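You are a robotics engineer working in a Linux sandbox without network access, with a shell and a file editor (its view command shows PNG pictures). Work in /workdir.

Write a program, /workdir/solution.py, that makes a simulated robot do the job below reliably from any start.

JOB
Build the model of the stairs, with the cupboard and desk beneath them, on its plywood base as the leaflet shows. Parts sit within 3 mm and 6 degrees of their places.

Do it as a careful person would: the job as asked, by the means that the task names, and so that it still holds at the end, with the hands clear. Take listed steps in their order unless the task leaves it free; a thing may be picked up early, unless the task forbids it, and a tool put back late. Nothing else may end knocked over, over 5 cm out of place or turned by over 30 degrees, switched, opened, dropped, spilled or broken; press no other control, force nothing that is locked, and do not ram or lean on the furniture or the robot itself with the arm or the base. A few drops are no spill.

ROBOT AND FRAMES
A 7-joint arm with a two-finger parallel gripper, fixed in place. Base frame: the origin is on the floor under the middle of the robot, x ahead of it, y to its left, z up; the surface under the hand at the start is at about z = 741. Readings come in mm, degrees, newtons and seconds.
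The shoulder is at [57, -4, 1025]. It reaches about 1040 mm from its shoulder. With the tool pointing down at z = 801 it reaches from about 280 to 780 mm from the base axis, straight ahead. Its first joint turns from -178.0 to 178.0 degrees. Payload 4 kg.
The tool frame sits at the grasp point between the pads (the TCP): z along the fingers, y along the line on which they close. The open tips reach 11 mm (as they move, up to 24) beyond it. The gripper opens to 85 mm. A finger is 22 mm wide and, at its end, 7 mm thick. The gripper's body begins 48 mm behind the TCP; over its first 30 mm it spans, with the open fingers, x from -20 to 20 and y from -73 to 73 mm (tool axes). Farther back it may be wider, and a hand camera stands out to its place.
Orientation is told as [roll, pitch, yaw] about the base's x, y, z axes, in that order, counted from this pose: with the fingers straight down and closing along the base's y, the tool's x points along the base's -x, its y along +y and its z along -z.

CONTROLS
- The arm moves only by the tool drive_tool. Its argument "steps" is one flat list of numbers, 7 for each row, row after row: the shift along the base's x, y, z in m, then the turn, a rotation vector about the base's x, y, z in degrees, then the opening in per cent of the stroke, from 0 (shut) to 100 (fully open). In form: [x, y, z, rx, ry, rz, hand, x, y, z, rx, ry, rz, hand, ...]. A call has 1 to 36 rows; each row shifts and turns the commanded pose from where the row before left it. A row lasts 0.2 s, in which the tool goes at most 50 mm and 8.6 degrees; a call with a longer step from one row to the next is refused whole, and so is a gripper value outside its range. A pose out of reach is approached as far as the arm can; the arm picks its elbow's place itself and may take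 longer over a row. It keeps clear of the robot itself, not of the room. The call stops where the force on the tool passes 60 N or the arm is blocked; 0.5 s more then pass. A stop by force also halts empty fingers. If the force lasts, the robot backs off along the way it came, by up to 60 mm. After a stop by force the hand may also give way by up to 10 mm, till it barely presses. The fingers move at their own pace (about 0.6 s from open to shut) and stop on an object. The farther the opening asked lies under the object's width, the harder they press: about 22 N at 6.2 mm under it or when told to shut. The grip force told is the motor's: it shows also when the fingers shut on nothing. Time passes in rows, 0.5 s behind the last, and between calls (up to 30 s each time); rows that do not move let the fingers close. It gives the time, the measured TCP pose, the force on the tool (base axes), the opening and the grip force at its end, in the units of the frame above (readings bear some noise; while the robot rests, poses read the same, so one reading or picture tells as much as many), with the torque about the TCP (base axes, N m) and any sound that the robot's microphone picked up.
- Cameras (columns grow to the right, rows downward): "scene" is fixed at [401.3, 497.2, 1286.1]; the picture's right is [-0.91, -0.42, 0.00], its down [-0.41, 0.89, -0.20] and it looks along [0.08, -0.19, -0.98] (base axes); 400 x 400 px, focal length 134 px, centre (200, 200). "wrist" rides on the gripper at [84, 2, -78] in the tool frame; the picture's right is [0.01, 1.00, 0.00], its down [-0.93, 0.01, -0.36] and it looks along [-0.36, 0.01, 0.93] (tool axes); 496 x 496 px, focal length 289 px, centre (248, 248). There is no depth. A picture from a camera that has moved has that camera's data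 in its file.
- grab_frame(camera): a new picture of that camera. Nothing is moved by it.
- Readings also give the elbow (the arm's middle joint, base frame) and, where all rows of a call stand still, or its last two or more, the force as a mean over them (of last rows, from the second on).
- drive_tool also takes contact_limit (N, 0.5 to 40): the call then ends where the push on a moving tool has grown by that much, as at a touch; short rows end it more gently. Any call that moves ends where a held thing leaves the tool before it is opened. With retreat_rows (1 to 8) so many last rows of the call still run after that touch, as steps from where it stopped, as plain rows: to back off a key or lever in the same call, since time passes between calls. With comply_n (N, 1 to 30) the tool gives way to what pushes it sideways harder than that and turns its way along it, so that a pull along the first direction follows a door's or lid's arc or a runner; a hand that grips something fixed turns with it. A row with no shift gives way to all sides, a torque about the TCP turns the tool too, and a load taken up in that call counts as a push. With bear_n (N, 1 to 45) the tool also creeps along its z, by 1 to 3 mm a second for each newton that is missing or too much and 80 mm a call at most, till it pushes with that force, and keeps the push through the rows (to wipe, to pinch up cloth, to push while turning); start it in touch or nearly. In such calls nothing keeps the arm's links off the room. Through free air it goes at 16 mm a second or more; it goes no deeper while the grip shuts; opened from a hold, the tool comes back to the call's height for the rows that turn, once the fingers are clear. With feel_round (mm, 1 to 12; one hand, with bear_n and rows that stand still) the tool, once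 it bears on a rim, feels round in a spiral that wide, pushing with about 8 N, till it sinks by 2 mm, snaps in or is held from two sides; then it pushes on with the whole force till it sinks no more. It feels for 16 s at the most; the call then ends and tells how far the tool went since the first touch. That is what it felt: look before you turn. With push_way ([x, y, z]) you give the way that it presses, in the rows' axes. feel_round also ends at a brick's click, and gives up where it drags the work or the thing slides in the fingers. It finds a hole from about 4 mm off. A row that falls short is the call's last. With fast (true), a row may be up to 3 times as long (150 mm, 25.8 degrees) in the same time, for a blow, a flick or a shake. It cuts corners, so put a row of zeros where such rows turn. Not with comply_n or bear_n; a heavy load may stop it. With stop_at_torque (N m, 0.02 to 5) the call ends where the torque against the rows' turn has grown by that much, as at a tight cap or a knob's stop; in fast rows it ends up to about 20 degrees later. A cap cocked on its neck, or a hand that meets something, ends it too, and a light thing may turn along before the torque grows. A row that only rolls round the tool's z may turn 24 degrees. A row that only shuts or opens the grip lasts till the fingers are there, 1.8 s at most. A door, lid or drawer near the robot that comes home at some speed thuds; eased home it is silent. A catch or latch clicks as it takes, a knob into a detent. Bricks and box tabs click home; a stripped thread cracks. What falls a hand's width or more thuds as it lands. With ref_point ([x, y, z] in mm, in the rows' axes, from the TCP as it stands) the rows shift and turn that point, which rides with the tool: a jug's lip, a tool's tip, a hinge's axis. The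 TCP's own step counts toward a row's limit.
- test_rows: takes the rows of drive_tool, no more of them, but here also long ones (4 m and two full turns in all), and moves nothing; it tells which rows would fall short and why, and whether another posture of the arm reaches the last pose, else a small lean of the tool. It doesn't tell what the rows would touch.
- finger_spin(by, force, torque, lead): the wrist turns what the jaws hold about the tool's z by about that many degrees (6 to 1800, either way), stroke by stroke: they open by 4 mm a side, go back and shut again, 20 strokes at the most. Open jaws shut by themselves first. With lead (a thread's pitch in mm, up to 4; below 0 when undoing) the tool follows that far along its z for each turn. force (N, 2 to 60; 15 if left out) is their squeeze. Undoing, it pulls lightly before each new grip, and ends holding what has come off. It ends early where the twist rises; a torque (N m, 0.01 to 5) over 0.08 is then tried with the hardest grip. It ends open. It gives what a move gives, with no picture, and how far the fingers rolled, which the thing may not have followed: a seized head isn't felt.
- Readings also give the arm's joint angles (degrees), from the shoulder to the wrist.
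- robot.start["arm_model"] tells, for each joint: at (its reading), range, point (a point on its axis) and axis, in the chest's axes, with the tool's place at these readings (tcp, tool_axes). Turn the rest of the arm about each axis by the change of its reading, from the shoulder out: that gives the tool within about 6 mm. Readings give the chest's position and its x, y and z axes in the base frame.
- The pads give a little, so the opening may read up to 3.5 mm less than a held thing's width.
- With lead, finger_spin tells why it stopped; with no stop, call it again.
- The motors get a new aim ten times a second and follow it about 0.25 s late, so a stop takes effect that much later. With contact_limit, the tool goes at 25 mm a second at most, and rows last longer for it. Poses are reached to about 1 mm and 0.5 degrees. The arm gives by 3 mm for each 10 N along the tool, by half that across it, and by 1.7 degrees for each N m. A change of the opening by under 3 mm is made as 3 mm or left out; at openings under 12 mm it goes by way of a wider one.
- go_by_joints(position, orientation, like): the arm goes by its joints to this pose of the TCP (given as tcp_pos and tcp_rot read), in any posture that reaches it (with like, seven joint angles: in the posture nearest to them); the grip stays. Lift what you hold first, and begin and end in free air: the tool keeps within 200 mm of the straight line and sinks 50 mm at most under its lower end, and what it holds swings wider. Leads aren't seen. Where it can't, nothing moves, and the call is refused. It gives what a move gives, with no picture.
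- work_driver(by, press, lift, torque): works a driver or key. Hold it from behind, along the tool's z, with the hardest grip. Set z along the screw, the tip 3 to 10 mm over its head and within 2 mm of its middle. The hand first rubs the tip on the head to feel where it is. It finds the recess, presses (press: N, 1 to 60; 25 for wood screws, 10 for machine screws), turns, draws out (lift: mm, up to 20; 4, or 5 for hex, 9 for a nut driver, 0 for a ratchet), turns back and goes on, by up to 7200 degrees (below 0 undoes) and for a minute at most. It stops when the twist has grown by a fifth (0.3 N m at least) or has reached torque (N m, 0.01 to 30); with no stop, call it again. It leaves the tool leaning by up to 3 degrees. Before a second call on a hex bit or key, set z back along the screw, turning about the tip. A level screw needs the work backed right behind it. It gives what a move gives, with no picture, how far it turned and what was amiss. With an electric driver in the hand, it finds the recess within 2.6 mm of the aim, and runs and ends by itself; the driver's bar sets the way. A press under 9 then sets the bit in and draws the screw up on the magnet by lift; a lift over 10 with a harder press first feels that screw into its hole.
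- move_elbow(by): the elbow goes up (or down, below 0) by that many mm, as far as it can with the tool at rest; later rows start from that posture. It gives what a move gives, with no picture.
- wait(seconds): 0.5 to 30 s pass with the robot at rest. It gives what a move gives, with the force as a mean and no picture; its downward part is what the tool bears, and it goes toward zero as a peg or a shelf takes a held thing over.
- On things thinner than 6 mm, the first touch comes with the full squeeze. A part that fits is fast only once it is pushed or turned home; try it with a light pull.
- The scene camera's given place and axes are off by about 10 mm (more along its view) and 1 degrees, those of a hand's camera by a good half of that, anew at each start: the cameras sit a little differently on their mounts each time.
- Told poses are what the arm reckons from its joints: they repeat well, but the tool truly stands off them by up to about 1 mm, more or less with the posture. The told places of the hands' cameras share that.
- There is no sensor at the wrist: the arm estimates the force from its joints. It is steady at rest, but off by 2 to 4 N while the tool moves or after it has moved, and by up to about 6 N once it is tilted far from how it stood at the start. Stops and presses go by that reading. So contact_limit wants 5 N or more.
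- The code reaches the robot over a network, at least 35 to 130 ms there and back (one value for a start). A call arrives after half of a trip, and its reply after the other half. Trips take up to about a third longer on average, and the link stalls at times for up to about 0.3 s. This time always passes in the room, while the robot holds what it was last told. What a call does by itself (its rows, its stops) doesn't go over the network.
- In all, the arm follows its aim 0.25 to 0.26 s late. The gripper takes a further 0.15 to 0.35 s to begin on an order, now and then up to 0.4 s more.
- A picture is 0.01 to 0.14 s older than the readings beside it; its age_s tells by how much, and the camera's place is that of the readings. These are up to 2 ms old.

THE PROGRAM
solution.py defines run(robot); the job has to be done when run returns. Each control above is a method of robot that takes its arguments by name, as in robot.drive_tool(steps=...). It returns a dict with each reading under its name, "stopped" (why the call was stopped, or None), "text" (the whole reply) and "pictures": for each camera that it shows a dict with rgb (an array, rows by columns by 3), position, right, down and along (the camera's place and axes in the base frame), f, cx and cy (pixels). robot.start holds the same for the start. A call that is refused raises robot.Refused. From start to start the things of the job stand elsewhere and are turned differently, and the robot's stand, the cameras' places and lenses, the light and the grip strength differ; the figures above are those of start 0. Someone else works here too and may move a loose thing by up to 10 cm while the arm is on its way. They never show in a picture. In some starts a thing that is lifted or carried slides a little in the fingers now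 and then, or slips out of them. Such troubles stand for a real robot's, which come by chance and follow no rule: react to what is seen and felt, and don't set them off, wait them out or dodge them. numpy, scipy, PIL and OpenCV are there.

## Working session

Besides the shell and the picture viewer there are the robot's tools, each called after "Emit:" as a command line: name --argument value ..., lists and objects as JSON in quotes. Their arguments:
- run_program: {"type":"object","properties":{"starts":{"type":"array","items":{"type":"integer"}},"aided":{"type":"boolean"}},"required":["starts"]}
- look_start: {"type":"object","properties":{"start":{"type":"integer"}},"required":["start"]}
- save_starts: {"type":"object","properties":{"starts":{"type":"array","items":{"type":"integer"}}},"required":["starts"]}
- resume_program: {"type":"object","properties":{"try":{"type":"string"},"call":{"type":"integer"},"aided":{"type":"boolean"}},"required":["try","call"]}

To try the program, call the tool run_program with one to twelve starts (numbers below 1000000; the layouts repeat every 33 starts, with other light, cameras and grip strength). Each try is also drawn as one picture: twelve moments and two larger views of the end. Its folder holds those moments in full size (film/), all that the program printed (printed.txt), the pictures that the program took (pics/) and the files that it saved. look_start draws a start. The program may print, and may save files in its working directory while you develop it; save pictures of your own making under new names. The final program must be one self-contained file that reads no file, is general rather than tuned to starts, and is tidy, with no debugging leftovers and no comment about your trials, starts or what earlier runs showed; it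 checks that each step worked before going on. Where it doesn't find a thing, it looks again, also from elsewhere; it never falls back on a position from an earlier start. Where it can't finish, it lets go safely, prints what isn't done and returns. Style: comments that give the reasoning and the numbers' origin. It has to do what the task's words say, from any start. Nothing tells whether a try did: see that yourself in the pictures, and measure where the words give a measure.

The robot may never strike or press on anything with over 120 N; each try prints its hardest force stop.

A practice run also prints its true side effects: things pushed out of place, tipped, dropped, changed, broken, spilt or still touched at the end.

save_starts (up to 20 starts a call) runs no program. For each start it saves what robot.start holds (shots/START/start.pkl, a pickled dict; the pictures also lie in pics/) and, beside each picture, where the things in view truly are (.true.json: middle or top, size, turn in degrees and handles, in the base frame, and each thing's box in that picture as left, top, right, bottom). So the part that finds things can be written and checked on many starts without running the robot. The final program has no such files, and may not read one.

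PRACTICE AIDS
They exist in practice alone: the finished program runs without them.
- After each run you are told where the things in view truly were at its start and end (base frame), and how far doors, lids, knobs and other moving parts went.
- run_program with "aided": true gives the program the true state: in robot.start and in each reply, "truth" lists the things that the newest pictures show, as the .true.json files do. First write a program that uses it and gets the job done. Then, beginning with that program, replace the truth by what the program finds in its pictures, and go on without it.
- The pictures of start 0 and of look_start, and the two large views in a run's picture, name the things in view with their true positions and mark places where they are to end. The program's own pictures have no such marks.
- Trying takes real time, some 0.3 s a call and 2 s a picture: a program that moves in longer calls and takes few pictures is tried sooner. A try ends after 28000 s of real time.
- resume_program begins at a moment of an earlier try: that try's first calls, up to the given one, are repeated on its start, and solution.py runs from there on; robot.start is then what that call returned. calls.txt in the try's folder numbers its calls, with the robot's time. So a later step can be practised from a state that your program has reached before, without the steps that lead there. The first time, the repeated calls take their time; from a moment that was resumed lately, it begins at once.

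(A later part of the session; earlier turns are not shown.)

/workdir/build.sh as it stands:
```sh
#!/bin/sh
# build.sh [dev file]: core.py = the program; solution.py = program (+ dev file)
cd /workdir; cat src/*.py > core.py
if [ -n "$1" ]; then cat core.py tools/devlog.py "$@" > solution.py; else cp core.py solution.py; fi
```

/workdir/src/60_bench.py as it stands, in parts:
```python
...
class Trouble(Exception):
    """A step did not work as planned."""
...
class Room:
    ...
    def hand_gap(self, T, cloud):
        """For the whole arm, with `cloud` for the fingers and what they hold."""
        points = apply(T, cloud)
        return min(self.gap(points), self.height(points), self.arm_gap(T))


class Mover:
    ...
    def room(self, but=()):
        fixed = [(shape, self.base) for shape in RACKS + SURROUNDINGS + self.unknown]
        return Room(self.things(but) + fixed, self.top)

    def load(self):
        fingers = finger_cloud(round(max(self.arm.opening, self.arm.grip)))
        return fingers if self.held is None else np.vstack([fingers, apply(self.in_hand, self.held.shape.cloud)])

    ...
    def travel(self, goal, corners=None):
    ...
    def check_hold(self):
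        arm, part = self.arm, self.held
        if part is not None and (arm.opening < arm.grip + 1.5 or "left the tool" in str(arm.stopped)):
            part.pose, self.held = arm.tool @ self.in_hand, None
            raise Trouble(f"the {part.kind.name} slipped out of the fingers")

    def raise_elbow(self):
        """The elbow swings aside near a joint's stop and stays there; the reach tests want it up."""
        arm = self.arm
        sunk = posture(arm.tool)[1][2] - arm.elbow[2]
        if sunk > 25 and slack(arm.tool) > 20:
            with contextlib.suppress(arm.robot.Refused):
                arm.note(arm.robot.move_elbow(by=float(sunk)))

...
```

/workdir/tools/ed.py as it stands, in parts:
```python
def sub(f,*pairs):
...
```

```bash
cd /workdir && cat src/90_builder.py; cat tools/e2.py tools/devlog.py tools/dev.py tools/res.py tools/ed.py
```

```text
# ----------------------------------------------------------------------------
# Building.
# ----------------------------------------------------------------------------

def is_small(part, off):
    """Whether an offset from a part's place lies well inside the job's 3 mm and 6 degrees."""
    if part.kind is TREADS:         # till its post is in, it can swing on its pin as far as the next riser lets it
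        off = turn(-np.clip(bearing(off[:2, 0]), -8, 8) * EZ, STRING_Y * EY) @ off
    angle = norm(turn_between(np.eye(4), off)) if part.shape.flat_sided else angle_between(off[:3, 2], EZ)
    return norm(apply(off, part.shape.centre) - part.shape.centre) < 2.5 and angle < 4


class Builder(Picker):

    def sight(self, part, view):
        """The model frame as this view shows it, so that the arm's and the camera's errors cancel."""
        members = [(BASE, np.eye(4))] + [(p.shape, inv(self.base) @ p.pose) for p in self.parts if p.fitted]
        found = fit(Group(members), self.base, [view], [1.5, 1.5, 0.3, 0.05, 0.05, 0.4], self.base @ part.place,
                    self.blockers(), (4, 2.5, 1.5, 1.5))
        note(" sight", view.id, found.support, int(found.count), ps(inv(self.base @ part.place) @ found.pose @ part.place))
        for shape, T in members:
            mark(view, shape, found.pose @ T)
        return found.pose

    def swung(self, tread, view, model):
        """How far a tread's free hole is off the string's under it: till its post is in, it swings on its pin."""
        T, pin_, blockers = model @ inv(self.base) @ tread.pose, model @ tread.place @ shift(y=STRING_Y), self.blockers([tread])
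        fits = [(fit(TREAD, turn(angle * EZ, pin_[:3, 3]) @ T, [view], [0.3, 0.3, 0.05, 0.05, 0.05, 3], pin_, blockers), angle)
                for angle in range(-9, 10, 3)]
        found, _ = max(fits, key=lambda tried: tried[0].support - abs(tried[1]) / 100)
        tread.pose = self.base @ inv(model) @ found.pose
        off = apply(inv(model @ tread.place) @ found.pose, -STRING_Y * EY)[:2] + (0, STRING_Y)
        note(" swung", found.support, int(found.count), off)
        return off

    def seat(self, part, plan):
        """Lower the held part onto its pins or into its slots. Where it stops high, lift it, look and aim anew."""
        arm, entry, model = self.arm, part.kind.entry, self.base
        place, home = part.place @ part.release @ plan.place.twin, min(entry / 3, 3)

        def tool_at(height, aside=(0, 0)):
            return model @ shift(*aside, height) @ place @ inv(self.in_hand)

        def height():
            self.check_hold()
            return (inv(model) @ arm.tool @ self.in_hand - place)[2, 3]
        self.travel(tool_at(entry + 16))
        for attempt in range(4):
            view = self.measure_held()
            model = self.sight(part, view)
            mouth = np.zeros(2) if part.shape.flat_sided else self.swung(part.mates[0], view, model)
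            arm.glide([tool_at(entry + 3, mouth)])
            self.check_hold()
            note(" hover", ps(inv(model) @ arm.tool @ self.in_hand @ inv(pose((0, 0, 0), place[:3, :3])) - pose(place[:3, 3], np.zeros((3, 3)))), arm.force)
            if attempt == 0:          # the first look is from too high up to go by
                continue
            path = []
            if mouth.any():
                # The tenon enters the tread and then brings it round over the string's hole.
                path = straight(arm.aim, tool_at(entry - 3, mouth), 1.5)
                path += straight(path[-1], tool_at(entry - 4.5), 2) + [tool_at(entry - 4.5)]
            arm.drive(path + straight(path[-1] if path else arm.aim, tool_at(-7), 1.5), contact_limit=6)
            note(" down", ps(inv(model) @ arm.tool @ self.in_hand @ inv(pose((0, 0, 0), place[:3, :3])) - pose(place[:3, 3], np.zeros((3, 3)))), arm.force, bool(arm.stopped))
            if height() > home:       # slots leave 0.3 mm a side, which is about as true as the arm lands
                arm.drive([arm.aim] * 2, bear_n=part.kind.push, feel_round=2.5, push_way=[0, 0, -1])
                arm.aim = arm.tool
                note(" felt", ps(inv(model) @ arm.tool @ self.in_hand @ inv(pose((0, 0, 0), place[:3, :3])) - pose(place[:3, 3], np.zeros((3, 3)))), arm.force, bool(arm.stopped))
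            if height() < home:
                return self.let_go(plan.place.opening)
            arm.glide([shift(z=max(entry - height(), 0) + 3) @ arm.aim])
        raise Trouble(f"the {part.kind.name} does not go in")

    def judge(self, part, T):
        """Take it that a part is at pose T. It counts as fitted if that is its place and its mates are in."""
        goal = self.base @ part.place
        T = part.kind.nearest_twin(T, goal)
        part.fitted = is_small(part, inv(goal) @ T) and all(mate.fitted for mate in part.mates)
        part.pose = goal if part.fitted and part.kind is not TREADS else T
        return part.fitted

    def inspect(self, part):
        """See that the part is in its place. If the first glance leaves a doubt, look from all round."""
        view = self.arm.view()
        model, blockers = self.sight(part, view), self.blockers([part])
        found = fit(part.shape, model @ part.place, [view], [1, 1, 1, 1, 1, 2], blockers=blockers)
        mark(view, part.shape, found.pose)
        note("INSPECT", part.kind.name, found.support, ps(inv(model @ part.place) @ found.pose), against(view, part, model @ part.place))
        if found.support < 0.8 * part.kind.clear or not self.judge(part, self.base @ inv(model) @ found.pose):
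            self.rise()
            views = self.look_round(apply(model @ part.place, part.shape.centre), 150 + part.shape.radius)
            score, T = polish(part.shape, model @ part.place, views, blockers)
            for view in views: mark(view, part.shape, T)
            note("SECOND", views[0].id, score, ps(inv(model @ part.place) @ T))
            if score < 0.65 * part.kind.clear or not self.judge(part, T):
                raise Trouble(f"the {part.kind.name} does not sit in its place")

    def review(self):
        """Look the model over, for a fall or a hard try may have upset a part that was in its place."""
        self.rise()
        views = self.look_model_over()
        for part in [p for p in self.parts if p.fitted]:
            blockers, least = self.blockers([part]), 0.65 * part.kind.clear
            found = fit(part.shape, part.pose, views, [1, 1, 1, 1, 1, 2], blockers=blockers)
            off = inv(self.base @ part.place) @ found.pose
            note("REVIEW", part.kind.name, found.support, int(found.count), ps(off), views[0].id)
            for view in views: mark(view, part.shape, found.pose)
            # Much is hidden by now, so a part has to be seen plainly to be off, or to be gone.
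            if found.count > 80 and (found.support < least or not is_small(part, off)):
                score, T = polish(part.shape, part.pose, views, blockers)
                note(" doubt", score, ps(inv(self.base @ part.place) @ T))
                if score > least:
                    self.judge(part, T)
                elif found.support < least / 2:
                    self.find_again(part)
                    self.judge(part, part.pose)

    def alike(self, part):
        """The loose parts that can stand in for a part. One that lies on the model or on another has to go first."""
        def on_top(p):
            points = apply(p.pose, p.shape.skin)
            return in_sight(points, points[0] - 1e4 * EZ, self.things([p])).mean() < 0.9
        loose = [p for p in self.parts if p.kind is part.kind and not p.fitted and p.pose is not None]
        return list(filter(on_top, loose)) or loose

    def choose(self, part):
        """Let the like part that is easiest to get at be this one. Gives its plan, or None."""
        final = self.final_holds(part)
        plans = [(best_plan(p.kind, self.holds(p, p.pose), final), p) for p in self.alike(part)]
        plan, best = min(plans, key=lambda option: option[0].cost if option[0] else np.inf)
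        part.pose, best.pose = best.pose, part.pose
        return plan

    def bring_within_reach(self, part):
        """For a part that no grip takes straight to its place."""
        for move, T in itertools.product((self.regrip, self.push, self.clear_way), [p.pose for p in self.alike(part)]):
            other = next(p for p in self.parts if p.pose is T)
            part.pose, other.pose = other.pose, part.pose
            if move(part):
                return
        raise Stuck(f"the {part.kind.name} lies where the hand cannot take it")

    def strays(self, part):
        """Loose parts of other kinds that lie on the model and have to come off it first, the highest first."""
        def place(p):
            return apply(inv(self.base) @ p.pose, p.shape.centre)
        loose = [p for p in self.parts if p.kind is not part.kind and not p.fitted and p.pose is not None]
        return sorted((p for p in loose if (abs(place(p)) < BASE.high)[:2].all()), key=lambda p: -place(p)[2])

    def work_on(self, part):
        """Fit a part, or do the next thing that has to be done before it can be taken."""
        if not self.alike(part):
            self.find_again(part)
        if any(self.regrip(stray) for stray in self.strays(part)):
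            return
        plan = self.choose(part)
        if plan:
            self.pick(part, plan)
            self.seat(part, plan)
            self.inspect(part)
        else:
            self.bring_within_reach(part)

    def recover(self, part):
        """After trouble: put back what is held, find the part that was in work, and see to the model."""
        at_model = BASE.distance(apply(inv(self.base), self.arm.tool[None, :3, 3]) * (1, 1, 0))[0] < 100
        if self.held is not None:
            self.set_down(*self.taken)
        lost = part if self.handled is None or self.handled.fitted else self.handled
        self.find_again(lost)
        self.judge(lost, lost.pose)
        if at_model:
            self.review()

    def build(self):
        """Work on the first part that is not in its place, till a last look finds them all in."""
        turns, trouble = collections.Counter(), None
        for part in iter(lambda: next((p for p in self.parts if not p.fitted), None), None):
            turns[part] += 1
            if turns[part] == 1:
                self.tries.clear()
                checkpoint(self, str(self.parts.index(part)))
            elif turns[part] > 16:
                raise Stuck(f"the {part.kind.name} could not be fitted")
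            try:
                if trouble is None or isinstance(trouble, Replan):
                    self.work_on(part)
                else:
                    self.recover(part)
                trouble = None
                if all(p.fitted for p in self.parts):
                    checkpoint(self, "19")
                    self.review()
            except Trouble as error:
                note("TROUBLE", error)
                checkpoint(self, f"{self.parts.index(part)}t{turns[part]}")
                print(f"Trouble: {error}.")
                trouble = error
                turns[part] += 4 * isinstance(error, Stuck)      # a fresh look may help, but not many

    def stand_clear(self):
        """Let go of whatever is still held, where it cannot fall, and take the hand away from the work."""
        arm = self.arm
        if self.held is not None:
            with contextlib.suppress(Trouble):
                self.set_down(*self.taken)
        if self.held is not None:
            arm.drive(straight(arm.aim, shift(z=self.top[2, 3] - arm.aim[2, 3]) @ arm.aim, 4), contact_limit=6)
            self.let_go(self.taken[1])
        self.rise()
        arm.glide([arm.aim])

    def prepare(self):
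        self.find_base()
        self.unknown = UNSEEN
        self.calibrate()
        views = self.overview()
        self.find_leaflet(views)
        self.find_parts(views)
        self.unknown = []


def run(robot):
    builder = Builder(robot, leaflet_steps())
    try:
        builder.prepare()
        builder.build()
    except (Trouble, robot.Refused) as error:
        print(f"Stopped: {error}.")
    finally:
        builder.stand_clear()
    missing = [part.kind.name for part in builder.parts if not part.fitted]
    print(f"Not done; still to be fitted: {', '.join(missing)}." if missing else "All 19 parts are seen in their places.")
_prepare=Builder.prepare;_run=run;_B=Builder
def run(robot):
    global Builder
    b=begin(robot);Builder=lambda *a:b
    if RESUME: b.prepare=lambda:None
    try: _run(b.arm.robot)
    except Exception: note(traceback.format_exc());print(traceback.format_exc()[-300:])
    checkpoint(b,'end');finish(b)


# ---- DEV ----
import pickle, time, traceback, os, base64
np.set_printoptions(precision=2,suppress=True,linewidth=200)
LOG=[];CHECK={};RESUME=None
class Spy:
    def __init__(s,r): s.r=r; s.n=0; s.start=r.start; s.Refused=r.Refused; s.last=r.start; s.truth=None
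    def __getattr__(s,k):
        f=getattr(s.r,k)
        def g(**kw):
            s.n+=1
            try: o=f(**kw)
            except s.r.Refused as e: note('REFUSED',k,e); raise
            if o.get('truth') is not None: s.truth=o['truth']
            if k!='grab_frame':
                s.last=o
                extra=[l for l in o['text'].split('\n') if l.split(':')[0] not in('t','tcp_pos','tcp_rot','force','torque','opening','finger_force','joint angles','elbow','chest position','chest axes') and not l.startswith('joints allow') and 'as much as was asked' not in l and 'mean' not in l[:30] and l.strip()]
                if extra or k!='drive_tool': note(f'  [{s.n}]',k,' / '.join(extra)[:300])
            return o
        return g
_view=Arm.view
def _logged(self):
    v=_view(self); v.id=len(LOG); v.truth=self.robot.truth
    LOG.append(dict(jpg=cv2.imencode('.jpg',v.rgb,[1,93,cv2.IMWRITE_JPEG_SAMPLING_FACTOR,cv2.IMWRITE_JPEG_SAMPLING_FACTOR_444])[1],f=v.f,told=v.told,tool=v.tool,opening=v.opening,call=self.robot.n,truth=self.robot.truth))
    return v
Arm.view=_logged
def checkpoint(b,name):
    a=b.arm;CHECK[name]=dict(call=a.robot.n,aim=a.aim,grip=a.grip,strength=a.strength,camera=a.camera,mount=a.mount.copy(),parts=[(p.pose,p.fitted) for p in b.parts],held=b.parts.index(b.held) if b.held else None,
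        own={k:(tuple(v) if isinstance(v,Grip) else v) for k,v in vars(b).items() if k not in('arm','parts','held','unknown','handled','tries')})
    note('== checkpoint',name,'call',a.robot.n,'t',a.robot.last['t'],'real',int(time.time()-T0))
def begin(robot):
    global T0;T0=time.time()
    robot=Spy(robot)
    if not RESUME: return Builder(robot,leaflet_steps())
    c=pickle.loads(base64.b64decode(RESUME));robot.n=c['call'];robot.start=robot.wait(seconds=.5)
    b=Builder(robot,leaflet_steps());restore(b,c);return b
def restore(b,c):
    a=b.arm;a.aim,a.grip,a.camera,a.mount=c['aim'],c['grip'],c['camera'],c['mount'];vars(b).update(c['own']);a.strength=c.get('strength',50)
    for p,(T,f) in zip(b.parts,c['parts']): p.pose,p.fitted=T,f
    b.held=None if c['held'] is None else b.parts[c['held']];b.unknown=[]
def finish(b):
    open('notes.txt','w').write('\n'.join(NOTES)+'\n')
    pickle.dump(dict(log=LOG,base=b.base,mount=b.arm.mount,marks=MARKS,check=CHECK),open('log.pkl','wb'))
import sys; sys.path.insert(0,'/workdir'); sys.path.insert(0,'/workdir/tools')
import pickle, json, time, os
from core import *
from PIL import Image
np.set_printoptions(precision=2,suppress=True,linewidth=170)
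def x1views():
    L=pickle.load(open('/workdir/data/x1j.pkl','rb'))
    m=twist(np.load('/workdir/data/x1_cal.npy'));V=[]
    for l in L:
        l['pic']['rgb']=cv2.imdecode(l['pic']['jpg'],1);V.append(View(l['pic'],m,pose(l['p'],l['R']),l['opening']))
    return V,m
def overlay(v,items,size=470,crop=True,blockers=(),label='',mask=False,pad=15,raw=False):
    uvs=[v.project(apply(T,v.outline(s,T,[b for b in blockers if b[1] is not T])[0])) for s,T in items]
    H=v.rgb.shape[0];a=np.vstack(uvs) if uvs else np.zeros((0,2))
    if crop and len(a): c=(a.min(0)+a.max(0))/2;h=(a.max(0)-a.min(0)).max()/2+pad
    else: c=np.array([H/2,H/2]);h=H/2
    k=size/(2*h);M=np.array([[k,0,-(c[0]-h)*k],[0,k,-(c[1]-h)*k]])
    rgb=v.rgb.copy()
    if mask: rgb[...,2][v.free==0]=130
    im=cv2.warpAffine(rgb,M,(size,size),flags=cv2.INTER_CUBIC)
    for j,uv in enumerate([] if raw else uvs):
        for p in (uv-(c-h))*k: cv2.circle(im,tuple(int(round(q*8)) for q in p),6,[(0,255,255),(255,0,255),(255,0,0),(0,90,255),(0,255,0)][j%5],-1,cv2.LINE_AA,3)
    cv2.putText(im,label,(3,14),0,.45,(255,255,0),1);return im
def sheet(ims,cols=4,out='/workdir/v/a.png'):
    ims=list(ims)
    while len(ims)%cols: ims.append(ims[0]*0)
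    Image.fromarray(np.vstack([np.hstack(ims[i:i+cols]) for i in range(0,len(ims),cols)])).save(out)
def load(run):
    D=pickle.load(open(f'/workdir/runs/{run}/log.pkl','rb'));V=[]
    for l in D['log']:
        T=l['told'];rgb=cv2.imdecode(l['jpg'],1);v=View(dict(rgb=rgb,f=l['f'],cx=rgb.shape[1]/2,cy=rgb.shape[0]/2,position=T[:3,3],right=T[:3,0],down=T[:3,1],along=T[:3,2]),D['mount'],l['tool'],l['opening']);v.truth=l.get('truth');v.id=len(V);v.log=l;V.append(v)
    return D,V
ECHO[0]=True
def offline(run,name):
    D,V=load(run);c=D['check'][name]
    b=Builder.__new__(Builder);a=b.arm=Arm.__new__(Arm);b.parts=leaflet_steps()
    a.aim,a.grip,a.camera,a.mount=c['aim'],c['grip'],c['camera'],c['mount'];a.tool=a.aim;a.opening=a.grip;vars(b).update(c['own'])
    for p,(T,f) in zip(b.parts,c['parts']): p.pose,p.fitted=T,f
    b.held=None if c['held'] is None else b.parts[c['held']];b.unknown=[];b.tries=collections.Counter();b.handled=None
    return b,D,V
# res.py RUN CHECKPOINT : append the saved state to solution.py, print the call number
import sys,pickle,base64
c=pickle.load(open(f'/workdir/runs/{sys.argv[1]}/log.pkl','rb'))['check'][sys.argv[2]]
open('/workdir/solution.py','a').write(f"\nRESUME={base64.b64encode(pickle.dumps(c))!r}\n");print('call',c['call'])
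def sub(f,*pairs):
    import glob
    f,=glob.glob(f'/workdir/src/{f}*');s=open(f).read()
    for a,b in zip(pairs[::2],pairs[1::2]):
        if isinstance(a,tuple):
            i=s.index(a[0]);j=s.index(a[1],i) if a[1] else len(s);s=s[:i]+b+s[j:]
        else:
            assert s.count(a)==1,(s.count(a),a);s=s.replace(a,b)
    open(f,'w').write(s)
```

```bash
cd /workdir && cat runs/*/notes.txt | grep -E '^\s+\[[0-9]+\]' | sed -E 's/^\s+\[[0-9]+\] //; s/[-0-9.]+/N/g' | cut -c1-220 | sort | uniq -c | sort -rn | head -30; cat tools/t17.py tools/t14.py tools/sm.py tools/t4.py
```

```text
    174 drive_tool the tool went since the first touch: [N, N, N]
     52 move_elbow 
     24 go_by_joints 
     15 drive_tool stopped in row N: the held thing left the tool; the commanded pose is now the measured one
     11 drive_tool the tool went since the first touch: [N, N, N] / stopped in row N: it sank and bears again, or is held from two sides; the commanded pose is now the measured one
      9 drive_tool heard: thud / stopped in row N: the held thing left the tool; the commanded pose is now the measured one
      3 wait 
      2 drive_tool heard: thud
      1 drive_tool stops so far: N, the hardest at N N / stopped in row N: the force on the tool passed its limit at N N (the readings are from after the stop); the commanded pose is now the measured one
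      1 drive_tool stops so far: N, the hardest at N N
# offline carry routes
from dev import *
ECHO[0]=False
b,D,V=offline(sys.argv[1],'0');a=b.arm
for k,p in enumerate(b.parts):
    plan=b.choose(p)
    if plan:
        p.pose=p.pose@plan.pick.twin;a.aim=a.tool=shift(z=24)@p.pose@plan.grip.pose;b.held=p;b.in_hand=inv(plan.grip.pose);a.opening=plan.grip.width;a.grip=0
        goal=b.base@shift(z=p.kind.entry+16)@p.place@p.release@plan.place.twin@plan.grip.pose
        t=time.time();r=b.low_route(goal);print(k,'%.1fs'%(time.time()-t),'%.1f'%plan.grip.cost,*[','.join('%d'%x for x in apply(inv(b.base)@T@b.in_hand,p.shape.centre)) for T in r or []],flush=True)
    b.held=None;p.pose,p.fitted=b.base@p.place,True
# t14.py RUN:checkpoint:view,view,... : offline hunt for the checkpoint's part
from dev import *
ims=[]
for a in sys.argv[1:]:
    run,k,ids=a.split(':');b,D,V=offline(run,k);p=b.parts[int(k)];ids=[int(i) for i in ids.split(',')]
    first=[T for j,n,T in D['marks'] if V[j].log['call']>D['check'][k]['call']][0]
    q=min((q for q in b.parts if q.kind is p.kind and not q.fitted),key=lambda q:norm((q.pose-first)[:3,3]));q.pose=None
    views=[V[i] for i in ids];c=views[0].camera;s=apply(inv(b.top),c[:3,3]+(b.top[2,3]-c[2,3])/c[2,2]*c[:3,2]);t=time.time()
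    area=((s[0]-220,s[0]+220),(s[1]-220,s[1]+220)) if len(ids)<7 else (MAT_X,MAT_Y)
    sc,T=b.hunt(p.kind,views,*area);print(time.time()-t)
    ims+=[overlay(v,[(p.shape,T)],300,label=str(v.id),blockers=b.blockers(),mask=True,pad=40) for v in best_views(views,p.shape,T,b.blockers())[-3:]]
    q.pose=T;t=time.time();b.hunt(p.kind,views,*area);print(time.time()-t)
sheet(ims,6)
# sm.py RUN... : one line a part: tries, troubles
import sys,glob,re
for a in sys.argv[1:]:
  for d in sorted(glob.glob(f'/workdir/runs/{a}*')):
    try: L=open(d+'/notes.txt').read().split('\n')
    except OSError: continue
    f=[float(re.search(r' (-?\d\.\d\d) ',l)[1]) for l in L if l.startswith('found')][:19];nx=[float(re.search(r' (-?\d\.\d\d) ',l)[1]) for l in L if l.startswith('   next')]
    out=f"{d.split('/')[-1]} found {len(f)} min {min(f,default=0)} false {max(nx,default=0)} |";rv=[]
    for l in L:
        if l.startswith('== check'): out+=f" {l.split()[2]}:"+(l.split()[-1] if 'end' in l else '')
        elif l.startswith(' down'): out+='.'
        elif l.startswith('stopover'): out+='R'
        elif l.startswith('SECOND'): out+='2'
        elif l.startswith(' doubt'): out+='?'
        elif l.startswith(' felt'): out+='f'
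        elif l.startswith('slide'): out+='S'
        elif l.startswith(' held'):
            v=[float(x) for x in re.search(r'\((.*?)\)',l)[1].replace('|','').split()]
            if sum(x*x for x in v)>6: out+=f"~{l.split()[1]}"
        elif l.startswith('TROUBLE'): out+='['+' '.join(l.split()[-4:])+']'
        elif l.startswith('REVIEW'):
            v=[float(x) for x in re.search(r'\((.*?)\)',l)[1].replace('|','').split()];rv.append((float(re.search(r' (\d\.\d\d) ',l)[1]),sum(x*x for x in v[:3])**.5,sum(x*x for x in v[3:])**.5))
        elif 'Error' in l or 'Trouble:' in l or 'REFUSED' in l: out+=' !!'+l[-70:]
    if rv: out+=' review sup %.2f off %.1f rot %.1f'%(min(r[0] for r in rv),max(r[1] for r in rv),max(r[2] for r in rv))
    print(re.sub(r' \d+:\.(?= )','',out))
# t4.py RUN... : offline first search, compared with the run's
from dev import *
import re
ECHO[0]=False
for run in sys.argv[1:]:
    b,D,V=offline(run,'0');old=[p.pose for p in b.parts];NOTES.clear();t=time.time()
    for p in b.parts: p.pose=None
    b.find_parts(V[8:18])
    f=sorted((float(re.search(r' (-?\d\.\d\d) ',l)[1]),l.split()[1][:4]+l.split()[2][:4]) for l in NOTES if l.startswith('found'));n=sorted((float(re.search(r' (-?\d\.\d\d) ',l)[1]),l.split()[1][:4]+l.split()[2][:4]) for l in NOTES if l.startswith('   next'))
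    d=[min(norm(apply(p.pose,p.shape.centre)-apply(T,p.shape.centre)) for T,q in zip(old,b.parts) if q.kind is p.kind and T is not None) if p.pose is not None else 999 for p in b.parts]
    if os.environ.get("V"): print("\n".join(l for l in NOTES if l.startswith("   next") and float(re.search(r" (-?\d\.\d\d) ",l)[1])>.38))
    print(run,len(f),f[:3],n[-2:],'moved %.1f'%max(d),b.parts[int(np.argmax(d))].kind.name,'%.0fs'%(time.time()-t),flush=True)
```

View /workdir/start0/pics/000_scene.png

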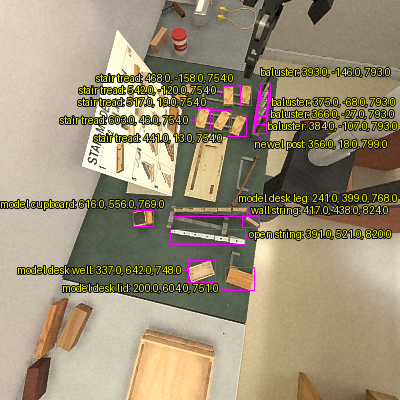

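```bash
cd /workdir/tools; python3 - <<'E'
from ed import sub
sub('60',('    def travel(self, goal','            corners = corners or'),'''    def travel(self, goal, corners=None):
        if self.room().hand_gap(goal, self.load()) < 0:
            raise Trouble("there is no room for the hand where it has to go")
        for _ in range(3):
''',
'''            self.check_hold()
            self.raise_elbow()
''','''            self.check_hold()
            if "force" in str(self.arm.stopped):
                raise Trouble("the hand met something on its way")
            self.raise_elbow()
''')
E
cd ..; ./build.sh; cd tools; python3 t17.py 015_start0; python3 t4.py 015_start0 015_start2 015_start8 015_start10 015_start11 015_start13 015_start14 015_start15
```

```text
0 1.8s 1.5 -268,191,34 -199,97,93 -5,0,53
1 1.1s 0.8 -197,-207,31 -96,-222,51 -59,-152,91 46,-118,71 88,0,42
2 3.4s 0.0 -414,-60,12 -375,-55,52 -375,-55,112 -228,34,112 -98,-54,112 53,0,69
3 2.8s 0.0 -404,-203,16 -376,-75,136 -151,-15,136 53,-2,78
4 2.8s 0.0 -197,-28,88 -200,-106,108 -154,-124,108 9,-135,108 28,-23,168 0,39,148 0,40,98
5 0.2s 0.0 -283,-34,84 -177,-102,104 -70,-106,104 0,-39,95
6 1.6s 0.0 221,-98,18 175,-121,98 47,-155,38 -106,-144,38 -122,-66,58 -101,0,58 -101,0,45
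7 3.0s 3.7
8 3.1s 3.0
9 3.0s 1.7
10 2.5s 2.2 226,66,18 232,-43,78 212,-89,178 71,-32,178 58,0,149
11 2.0s 2.2 233,-23,18 190,-87,178 98,0,175
12 2.1s 0.0 367,-180,58 281,-78,78 235,-100,78 106,-131,78 -72,-73,118 -62,-39,115
13 2.0s 0.0 327,-180,58 200,-91,78 152,-110,78 0,-86,98 -35,-72,138 -21,-39,141
14 1.8s 0.0 287,-180,58 35,-88,118 1,-71,178 18,-39,167
15 1.8s 0.0 245,-180,58 37,-68,198 58,-39,193
16 2.6s 0.0 407,-180,64 70,-123,124 34,-113,124 -74,-83,104 -111,-73,104 -102,-39,95
17 1.8s 0.0 199,-180,64 146,-47,224 98,-39,225
015_start0 19 [(0.23, 'newepost'), (0.52, 'hand0.52'), (0.53, 'balu0.53')] [(0.4, 'deskleg'), (0.44, 'trea0.44')] moved 999.0 newel post 34s
015_start2 19 [(0.57, 'newepost'), (0.59, 'hand0.59'), (0.65, 'newepost')] [(0.44, 'deskleg'), (0.47, 'trea0.47')] moved 0.9 newel post 30s
015_start8 19 [(0.62, 'newepost'), (0.63, 'hand0.63'), (0.68, 'newepost')] [(0.41, 'openstri'), (0.55, 'trea0.55')] moved 0.4 newel post 28s
015_start10 19 [(0.51, 'balu0.51'), (0.51, 'newepost'), (0.54, 'deskleg')] [(0.37, 'deskwell'), (0.45, 'trea0.45')] moved 2.1 newel post 29s
015_start11 19 [(0.4, 'hand0.40'), (0.44, 'balu0.44'), (0.48, 'balu0.48')] [(0.35, 'deskwell'), (0.39, 'trea0.39')] moved 999.0 baluster 32s
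015_start13 19 [(0.55, 'trea0.55'), (0.56, 'newepost'), (0.65, 'hand0.65')] [(0.44, 'deskwell'), (0.48, 'trea0.48')] moved 2.9 tread 31s
015_start14 19 [(0.58, 'balu0.58'), (0.64, 'newepost'), (0.65, 'balu0.65')] [(0.43, 'deskwell'), (0.51, 'trea0.51')] moved 0.8 newel post 32s
015_start15 19 [(0.5, 'balu0.50'), (0.54, 'hand0.54'), (0.55, 'cupb0.55')] [(0.36, 'deskwell'), (0.42, 'trea0.42')] moved 0.6 tread 30s
```

```bash
cd /workdir; python3 tools/sm.py 015; grep -n -B12 -A6 "does not get" runs/015_start11/notes.txt | cut -c1-200; sed -n '/== checkpoint 18 /,$p' runs/015_start0/notes.txt | cut -c1-170 | head -70
```

```text
015_start0 found 19 min 0.56 false 0.44 | 1:~27.f 3:[the other way round] 3t1:[out of the fingers] 3t2:. 4:~55~56.2 5:.f 18:R.[not where it was] 18t2:R[not where it was] 18t4:R[not where it was] 18t6:R[not where it was] 18t8:R[not where it was] 18t10:R[not where it was] 18t12:~189. 19:???. 19:?? end:1896 review sup 0.29 off 2.4 rot 2.3
015_start10 found 19 min 0.55 false 0.42 | 3:[out of the fingers] 3t1:SSSSSSS[the other way round] 3t9:SSSS[hand cannot take it] 3t14: end:986 review sup 0.60 off 1.3 rot 1.8
015_start11 found 19 min 0.45 false 0.4 | 5:~51~52. 9:.2 11:S[get to its place] 11t2:~104[out of the fingers] 11t4:. 17:.2 18:R.[not where it was] 18t2:. 19:???? end:1347 review sup 0.53 off 1.2 rot 1.7
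015_start13 found 19 min 0.63 false 0.48 | 0:[not where it was] 0t1:.2 1:.f 8:.f 18:R.[not where it was] 18t2:. 19: end:1179 review sup 0.59 off 1.4 rot 0.8
015_start14 found 19 min 0.65 false 0.51 | 3:[out of the fingers] 3t1:. 6:.f 7:[out of the fingers] 7t1:[out of the fingers] 7t3:[hand cannot take it] 7t5:[hand cannot take it] 7t11: end:844 review sup 0.64 off 2.1 rot 3.2
015_start15 found 19 min 0.54 false 0.42 | 3:S. 14:[out of the fingers] 14t1:[turned in the fingers] 14t3:.[turned in the fingers] 14t5:.[turned in the fingers] 14t7:.[turned in the fingers] 14t9:.~165. 15:[hand cannot take it] 15t1:[hand cannot take it] 15t7:[hand cannot take it] 15t13: end:1241 review sup 0.50 off 1.2 rot 1.0
015_start2 found 19 min 0.61 false 0.47 | 0:R.. 1:.f 2:.f 7:[out of the fingers] 7t1:?[hand cannot take it] 7t3:?[hand cannot take it] 7t9:?[hand cannot take it] 7t15: end:861 review sup 0.51 off 1.6 rot 1.2
015_start8 found 19 min 0.58 false 0.58 | 0:[out of the fingers] 0t1:[cupboard cannot be found] 0t2:[cupboard cannot be found] 0t7:[cupboard cannot be found] 0t12: end:1417
207- hover (-0.3 -0.3 8.8 | -0.3 -0.1 -0.1) [-1.   0.1 -0.2]
208- down (0.3 0.6 -0.4 | 0.1 -0.1 -0.1) [-0.9  0.3  0.2] True
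209- sight 87 0.71 589 (0.3 -0.1 -0.0 | 0.1 -0.0 -0.0)
210-INSPECT tread 0.75 (0.3 -0.1 -1.4 | -1.0 -0.1 0.0) TRUE [0.7 0.  0.2] foot 0.3 tilt 0
211-== checkpoint 11 call 252 t 483.10 real 580
212-slide True 3 (238.4 -111.2 8.4 | -2.3 -20.2 96.4) (209.5 -119.1 7.9 | -5.4 -8.3 121.1) (301.5 -81.5 39.7 | 180.0 -0.0 6.0)
213- remeasure 88 0.68 0.67 86 0.92 (237.9 -111.2 -9.3 | -1.9 -20.5 96.3)
214- slid [-0.9 -1.7  1.5] (0.4 -0.0 0.4 | 0.2 -0.1 -0.2)
215- hunt [89, 90, 91] 0.73 (220.1 -124.8 6.9 | -3.6 -9.2 109.5)
216- hunt [92, 93, 94] 0.83 (220.2 -125.1 7.0 | 3.8 10.2 -70.3)
217-pick tread 8.35 3.39 4.18 0.78 53 59 (0.0 -41.9 26.0 | 180.0 -15.0 90.0)
218- remeasure 95 0.89 0.89 139 0.98 (220.4 -125.0 -11.3 | -3.8 -10.3 109.7)
219:TROUBLE the arm does not get to its place
220-== checkpoint 11t2 call 275 t 553.40 real 670
221- hunt [96, 97, 98] 0.71 (220.2 -124.8 6.9 | 3.5 9.1 -70.6)
222- hunt [99, 100, 101] 0.83 (220.3 -125.1 7.1 | 3.8 10.3 -70.3)
223-pick tread 9.49 3.39 5.32 0.78 53 59 (0.0 -41.9 26.0 | 180.0 -15.0 90.0)
224- remeasure 102 0.89 0.89 139 0.98 (220.3 -125.3 -11.1 | -3.7 -10.4 109.7)
225- remeasure 103 0.90 0.93 116 0.98 (220.0 -124.5 -11.1 | -3.7 -10.6 109.7)
== checkpoint 18 call 406 t 780.90 real 943
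stopover 9.35 0 (301.0 50.0 -1.2 | -37.8 27.2 -34.5)
pick handrail 6.14 0.75 0.94 4.46 26 16 (-5.4 -19.9 -3.5 | 80.5 31.8 162.3)
 remeasure 140 0.62 0.62 210 0.96 (-30.2 -172.2 -2.8 | -91.0 3.4 -49.8)
 decoy 0.44 0.60
 remeasure 141 0.65 0.68 165 0.96 (-29.6 -171.5 -2.3 | -92.1 3.1 -50.0)
 at (-0.1 -0.2 0.2 | -0.1 0.1 -0.0) [0.5 0.3 0.1]
 shut 10.10 (-0.1 -0.3 0.1 | -0.1 0.1 -0.0) [0.4 0.2 0.3] 21.50
 held 142 0.70 109 (-0.0 0.2 0.3 | 0.0 -0.3 -0.0) 10.10 
 held 143 0.63 111 (-0.2 0.0 -0.0 | -0.1 -0.1 -0.0) 10.10 
 down (0.6 -0.9 -0.3 | 0.1 -0.1 -0.2) [0.5 1.2 1.1] True
pick handrail 2.16 0.00 1.46 0.71 28 28 (0.0 0.0 13.9 | 180.0 0.0 180.0)
 remeasure 144 0.37 0.36 237 0.38 (303.0 50.1 -2.6 | 0.1 32.9 -13.6)
TROUBLE the handrail is not where it was
== checkpoint 18t2 call 423 t 823.40 real 983
  [426] move_elbow 
 hunt [145, 146, 147] 0.54 (301.2 38.5 14.1 | 0.5 33.1 -13.6)
 hunt [148, 149, 150] 0.48 (304.0 36.4 16.3 | 72.5 11.0 17.6)
stopover 8.44 0 (301.0 50.0 -1.2 | 37.8 27.2 -175.5)
pick handrail 5.17 0.75 1.17 3.26 26 16 (-5.4 19.9 -3.5 | -80.5 31.8 -162.3)
 remeasure 151 0.36 0.38 212 0.83 (303.2 34.9 -1.7 | 71.5 11.4 17.6)
TROUBLE the handrail is not where it was
== checkpoint 18t4 call 439 t 911.30 real 1138
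 hunt [152, 153, 154] 0.54 (301.2 38.7 14.5 | 2.3 33.1 -12.6)
 hunt [155, 156, 157] 0.47 (303.7 36.5 16.4 | -107.8 -11.1 -45.1)
stopover 8.37 0 (301.0 50.0 -1.2 | -37.8 27.2 -34.5)
pick handrail 5.17 0.75 1.16 3.26 26 16 (5.4 -19.9 3.5 | -99.5 -31.8 17.7)
 remeasure 158 0.30 0.37 211 0.91 (299.6 35.8 -2.7 | -109.2 -12.0 -44.7)
TROUBLE the handrail is not where it was
== checkpoint 18t6 call 454 t 998.30 real 1294
 hunt [159, 160, 161] 0.49 (303.5 36.6 16.4 | 72.5 11.0 17.6)
 hunt [162, 163, 164] 0.48 (304.1 36.6 16.4 | 73.4 10.5 17.8)
stopover 8.42 0 (301.0 50.0 -1.2 | 37.8 27.2 -175.5)
pick handrail 5.16 0.75 1.15 3.26 26 16 (-5.4 19.9 -3.5 | -80.5 31.8 -162.3)
 remeasure 165 0.36 0.38 213 0.83 (303.3 35.0 -1.5 | 72.9 10.7 17.8)
TROUBLE the handrail is not where it was
== checkpoint 18t8 call 469 t 1083.60 real 1412
 hunt [166, 167, 168] 0.54 (301.3 38.6 15.0 | 0.9 33.2 -13.4)
 hunt [169, 170, 171] 0.48 (304.3 36.5 16.4 | 72.7 11.0 17.6)
stopover 8.43 0 (301.0 50.0 -1.2 | 37.8 27.2 -175.5)
pick handrail 5.17 0.75 1.16 3.26 26 16 (-5.4 19.9 -3.5 | -80.5 31.8 -162.3)
 remeasure 172 0.37 0.38 212 0.83 (303.7 34.9 -1.6 | 72.0 11.4 17.5)
TROUBLE the handrail is not where it was
== checkpoint 18t10 call 484 t 1169.80 real 1529
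 hunt [173, 174, 175] 0.49 (304.6 36.3 16.2 | 72.7 10.9 17.6)
 hunt [176, 177, 178] 0.48 (304.4 36.2 15.8 | 73.4 10.7 17.8)
stopover 8.42 0 (301.0 50.0 -1.2 | 37.8 27.2 -175.5)
pick handrail 5.16 0.75 1.15 3.26 26 16 (-5.4 19.9 -3.5 | -80.5 31.8 -162.3)
 remeasure 179 0.35 0.37 213 0.83 (303.6 34.6 -1.6 | 72.6 10.9 17.8)
TROUBLE the handrail is not where it was
== checkpoint 18t12 call 499 t 1256.00 real 1646
 hunt [180, 181, 182] 0.53 (301.1 38.7 15.0 | 0.8 33.2 -13.4)
 hunt [183, 184, 185] 0.56 (301.3 38.7 14.7 | -1.8 33.2 -14.8)
pick handrail 2.17 0.00 1.46 0.71 28 28 (0.0 0.0 13.9 | 180.0 0.0 180.0)
 remeasure 186 0.61 0.61 236 0.97 (301.5 38.4 -3.2 | -2.0 33.4 -15.1)
 decoy 0.48 0.59
  [516] move_elbow 
 remeasure 187 0.58 0.54 157 0.97 (301.0 38.9 -2.7 | -2.0 33.2 -14.9)
 at (0.1 -0.2 0.2 | -0.1 0.1 0.0) [0.3 0.3 1.8]
 shut 12.00 (0.1 -0.2 -0.2 | -0.1 0.2 0.0) [-0.2  0.7  2.1] 21.70
 held 188 0.59 103 (-1.1 0.1 0.3 | 0.1 0.3 -0.2) 12.00 
 held 189 0.77 104 (-3.4 0.1 3.5 | 0.1 2.3 -0.1) 12.00 
 sight 189 0.75 649 (0.0 0.1 0.4 | -0.0 -0.0 0.1)
 hover (0.0 0.5 13.3 | 0.0 -0.1 0.2) [ 0.   1.1 -1.4]
 held 190 0.80 108 (0.1 0.0 0.2 | -0.0 -0.0 0.0) 12.00 
 sight 190 0.76 641 (-0.0 -0.1 0.3 | 0.0 -0.0 0.1)
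 hover (0.0 0.8 13.0 | 0.0 -0.2 0.2) [-0.1  1.1 -1.5]
 down (0.1 0.5 1.4 | 0.0 -0.2 0.2) [0.8 1.6 0.6] True
 sight 191 0.74 760 (-0.0 0.1 0.3 | -0.0 -0.0 0.0)
INSPECT handrail 0.77 (-0.5 -0.1 0.3 | -0.0 -0.3 -0.0) 
```

```bash
cd /workdir/tools; sed -i 's/b.find_parts(V\[8:18\])/b.find_parts([v for v in V if v.log["call"]<=D["check"]["0"]["call"]][-10:])/' t4.py; python3 t4.py 015_start0 015_start11; cat see.py; python3 see.py 015_start0 148c 149c 150c 183c 184c 185c
```

```text
015_start0 19 [(0.55, 'hand0.55'), (0.56, 'deskleg'), (0.58, 'wallstri')] [(0.39, 'deskwell'), (0.44, 'trea0.44')] moved 0.2 handrail 29s
015_start11 19 [(0.43, 'hand0.43'), (0.5, 'balu0.50'), (0.54, 'balu0.54')] [(0.34, 'deskwell'), (0.39, 'trea0.39')] moved 999.0 handrail 28s
# see.py RUN id id ... : pictures with the program's fits (id: whole picture, idc: cropped to the first mark, idl: to the last, idr: raw)
from dev import *
import core
D,V=load(sys.argv[1]);ims=[];n=len(sys.argv)-2;cols=min(n,3 if n in(5,6,9) else 4);size=min(620,1800//cols)
for a in sys.argv[2:]:
    i=int(a.rstrip('clr'));it=[(getattr(core,k),T) for j,k,T in D['marks'] if j==i];bl=it
    if 'c' in a: it=it[:1]
    if 'l' in a: it=it[-1:]
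    ims.append(overlay(V[i],it,size,crop='c' in a or 'l' in a,blockers=bl,label=a,pad=25,raw='r' in a))
sheet(ims,cols)
```

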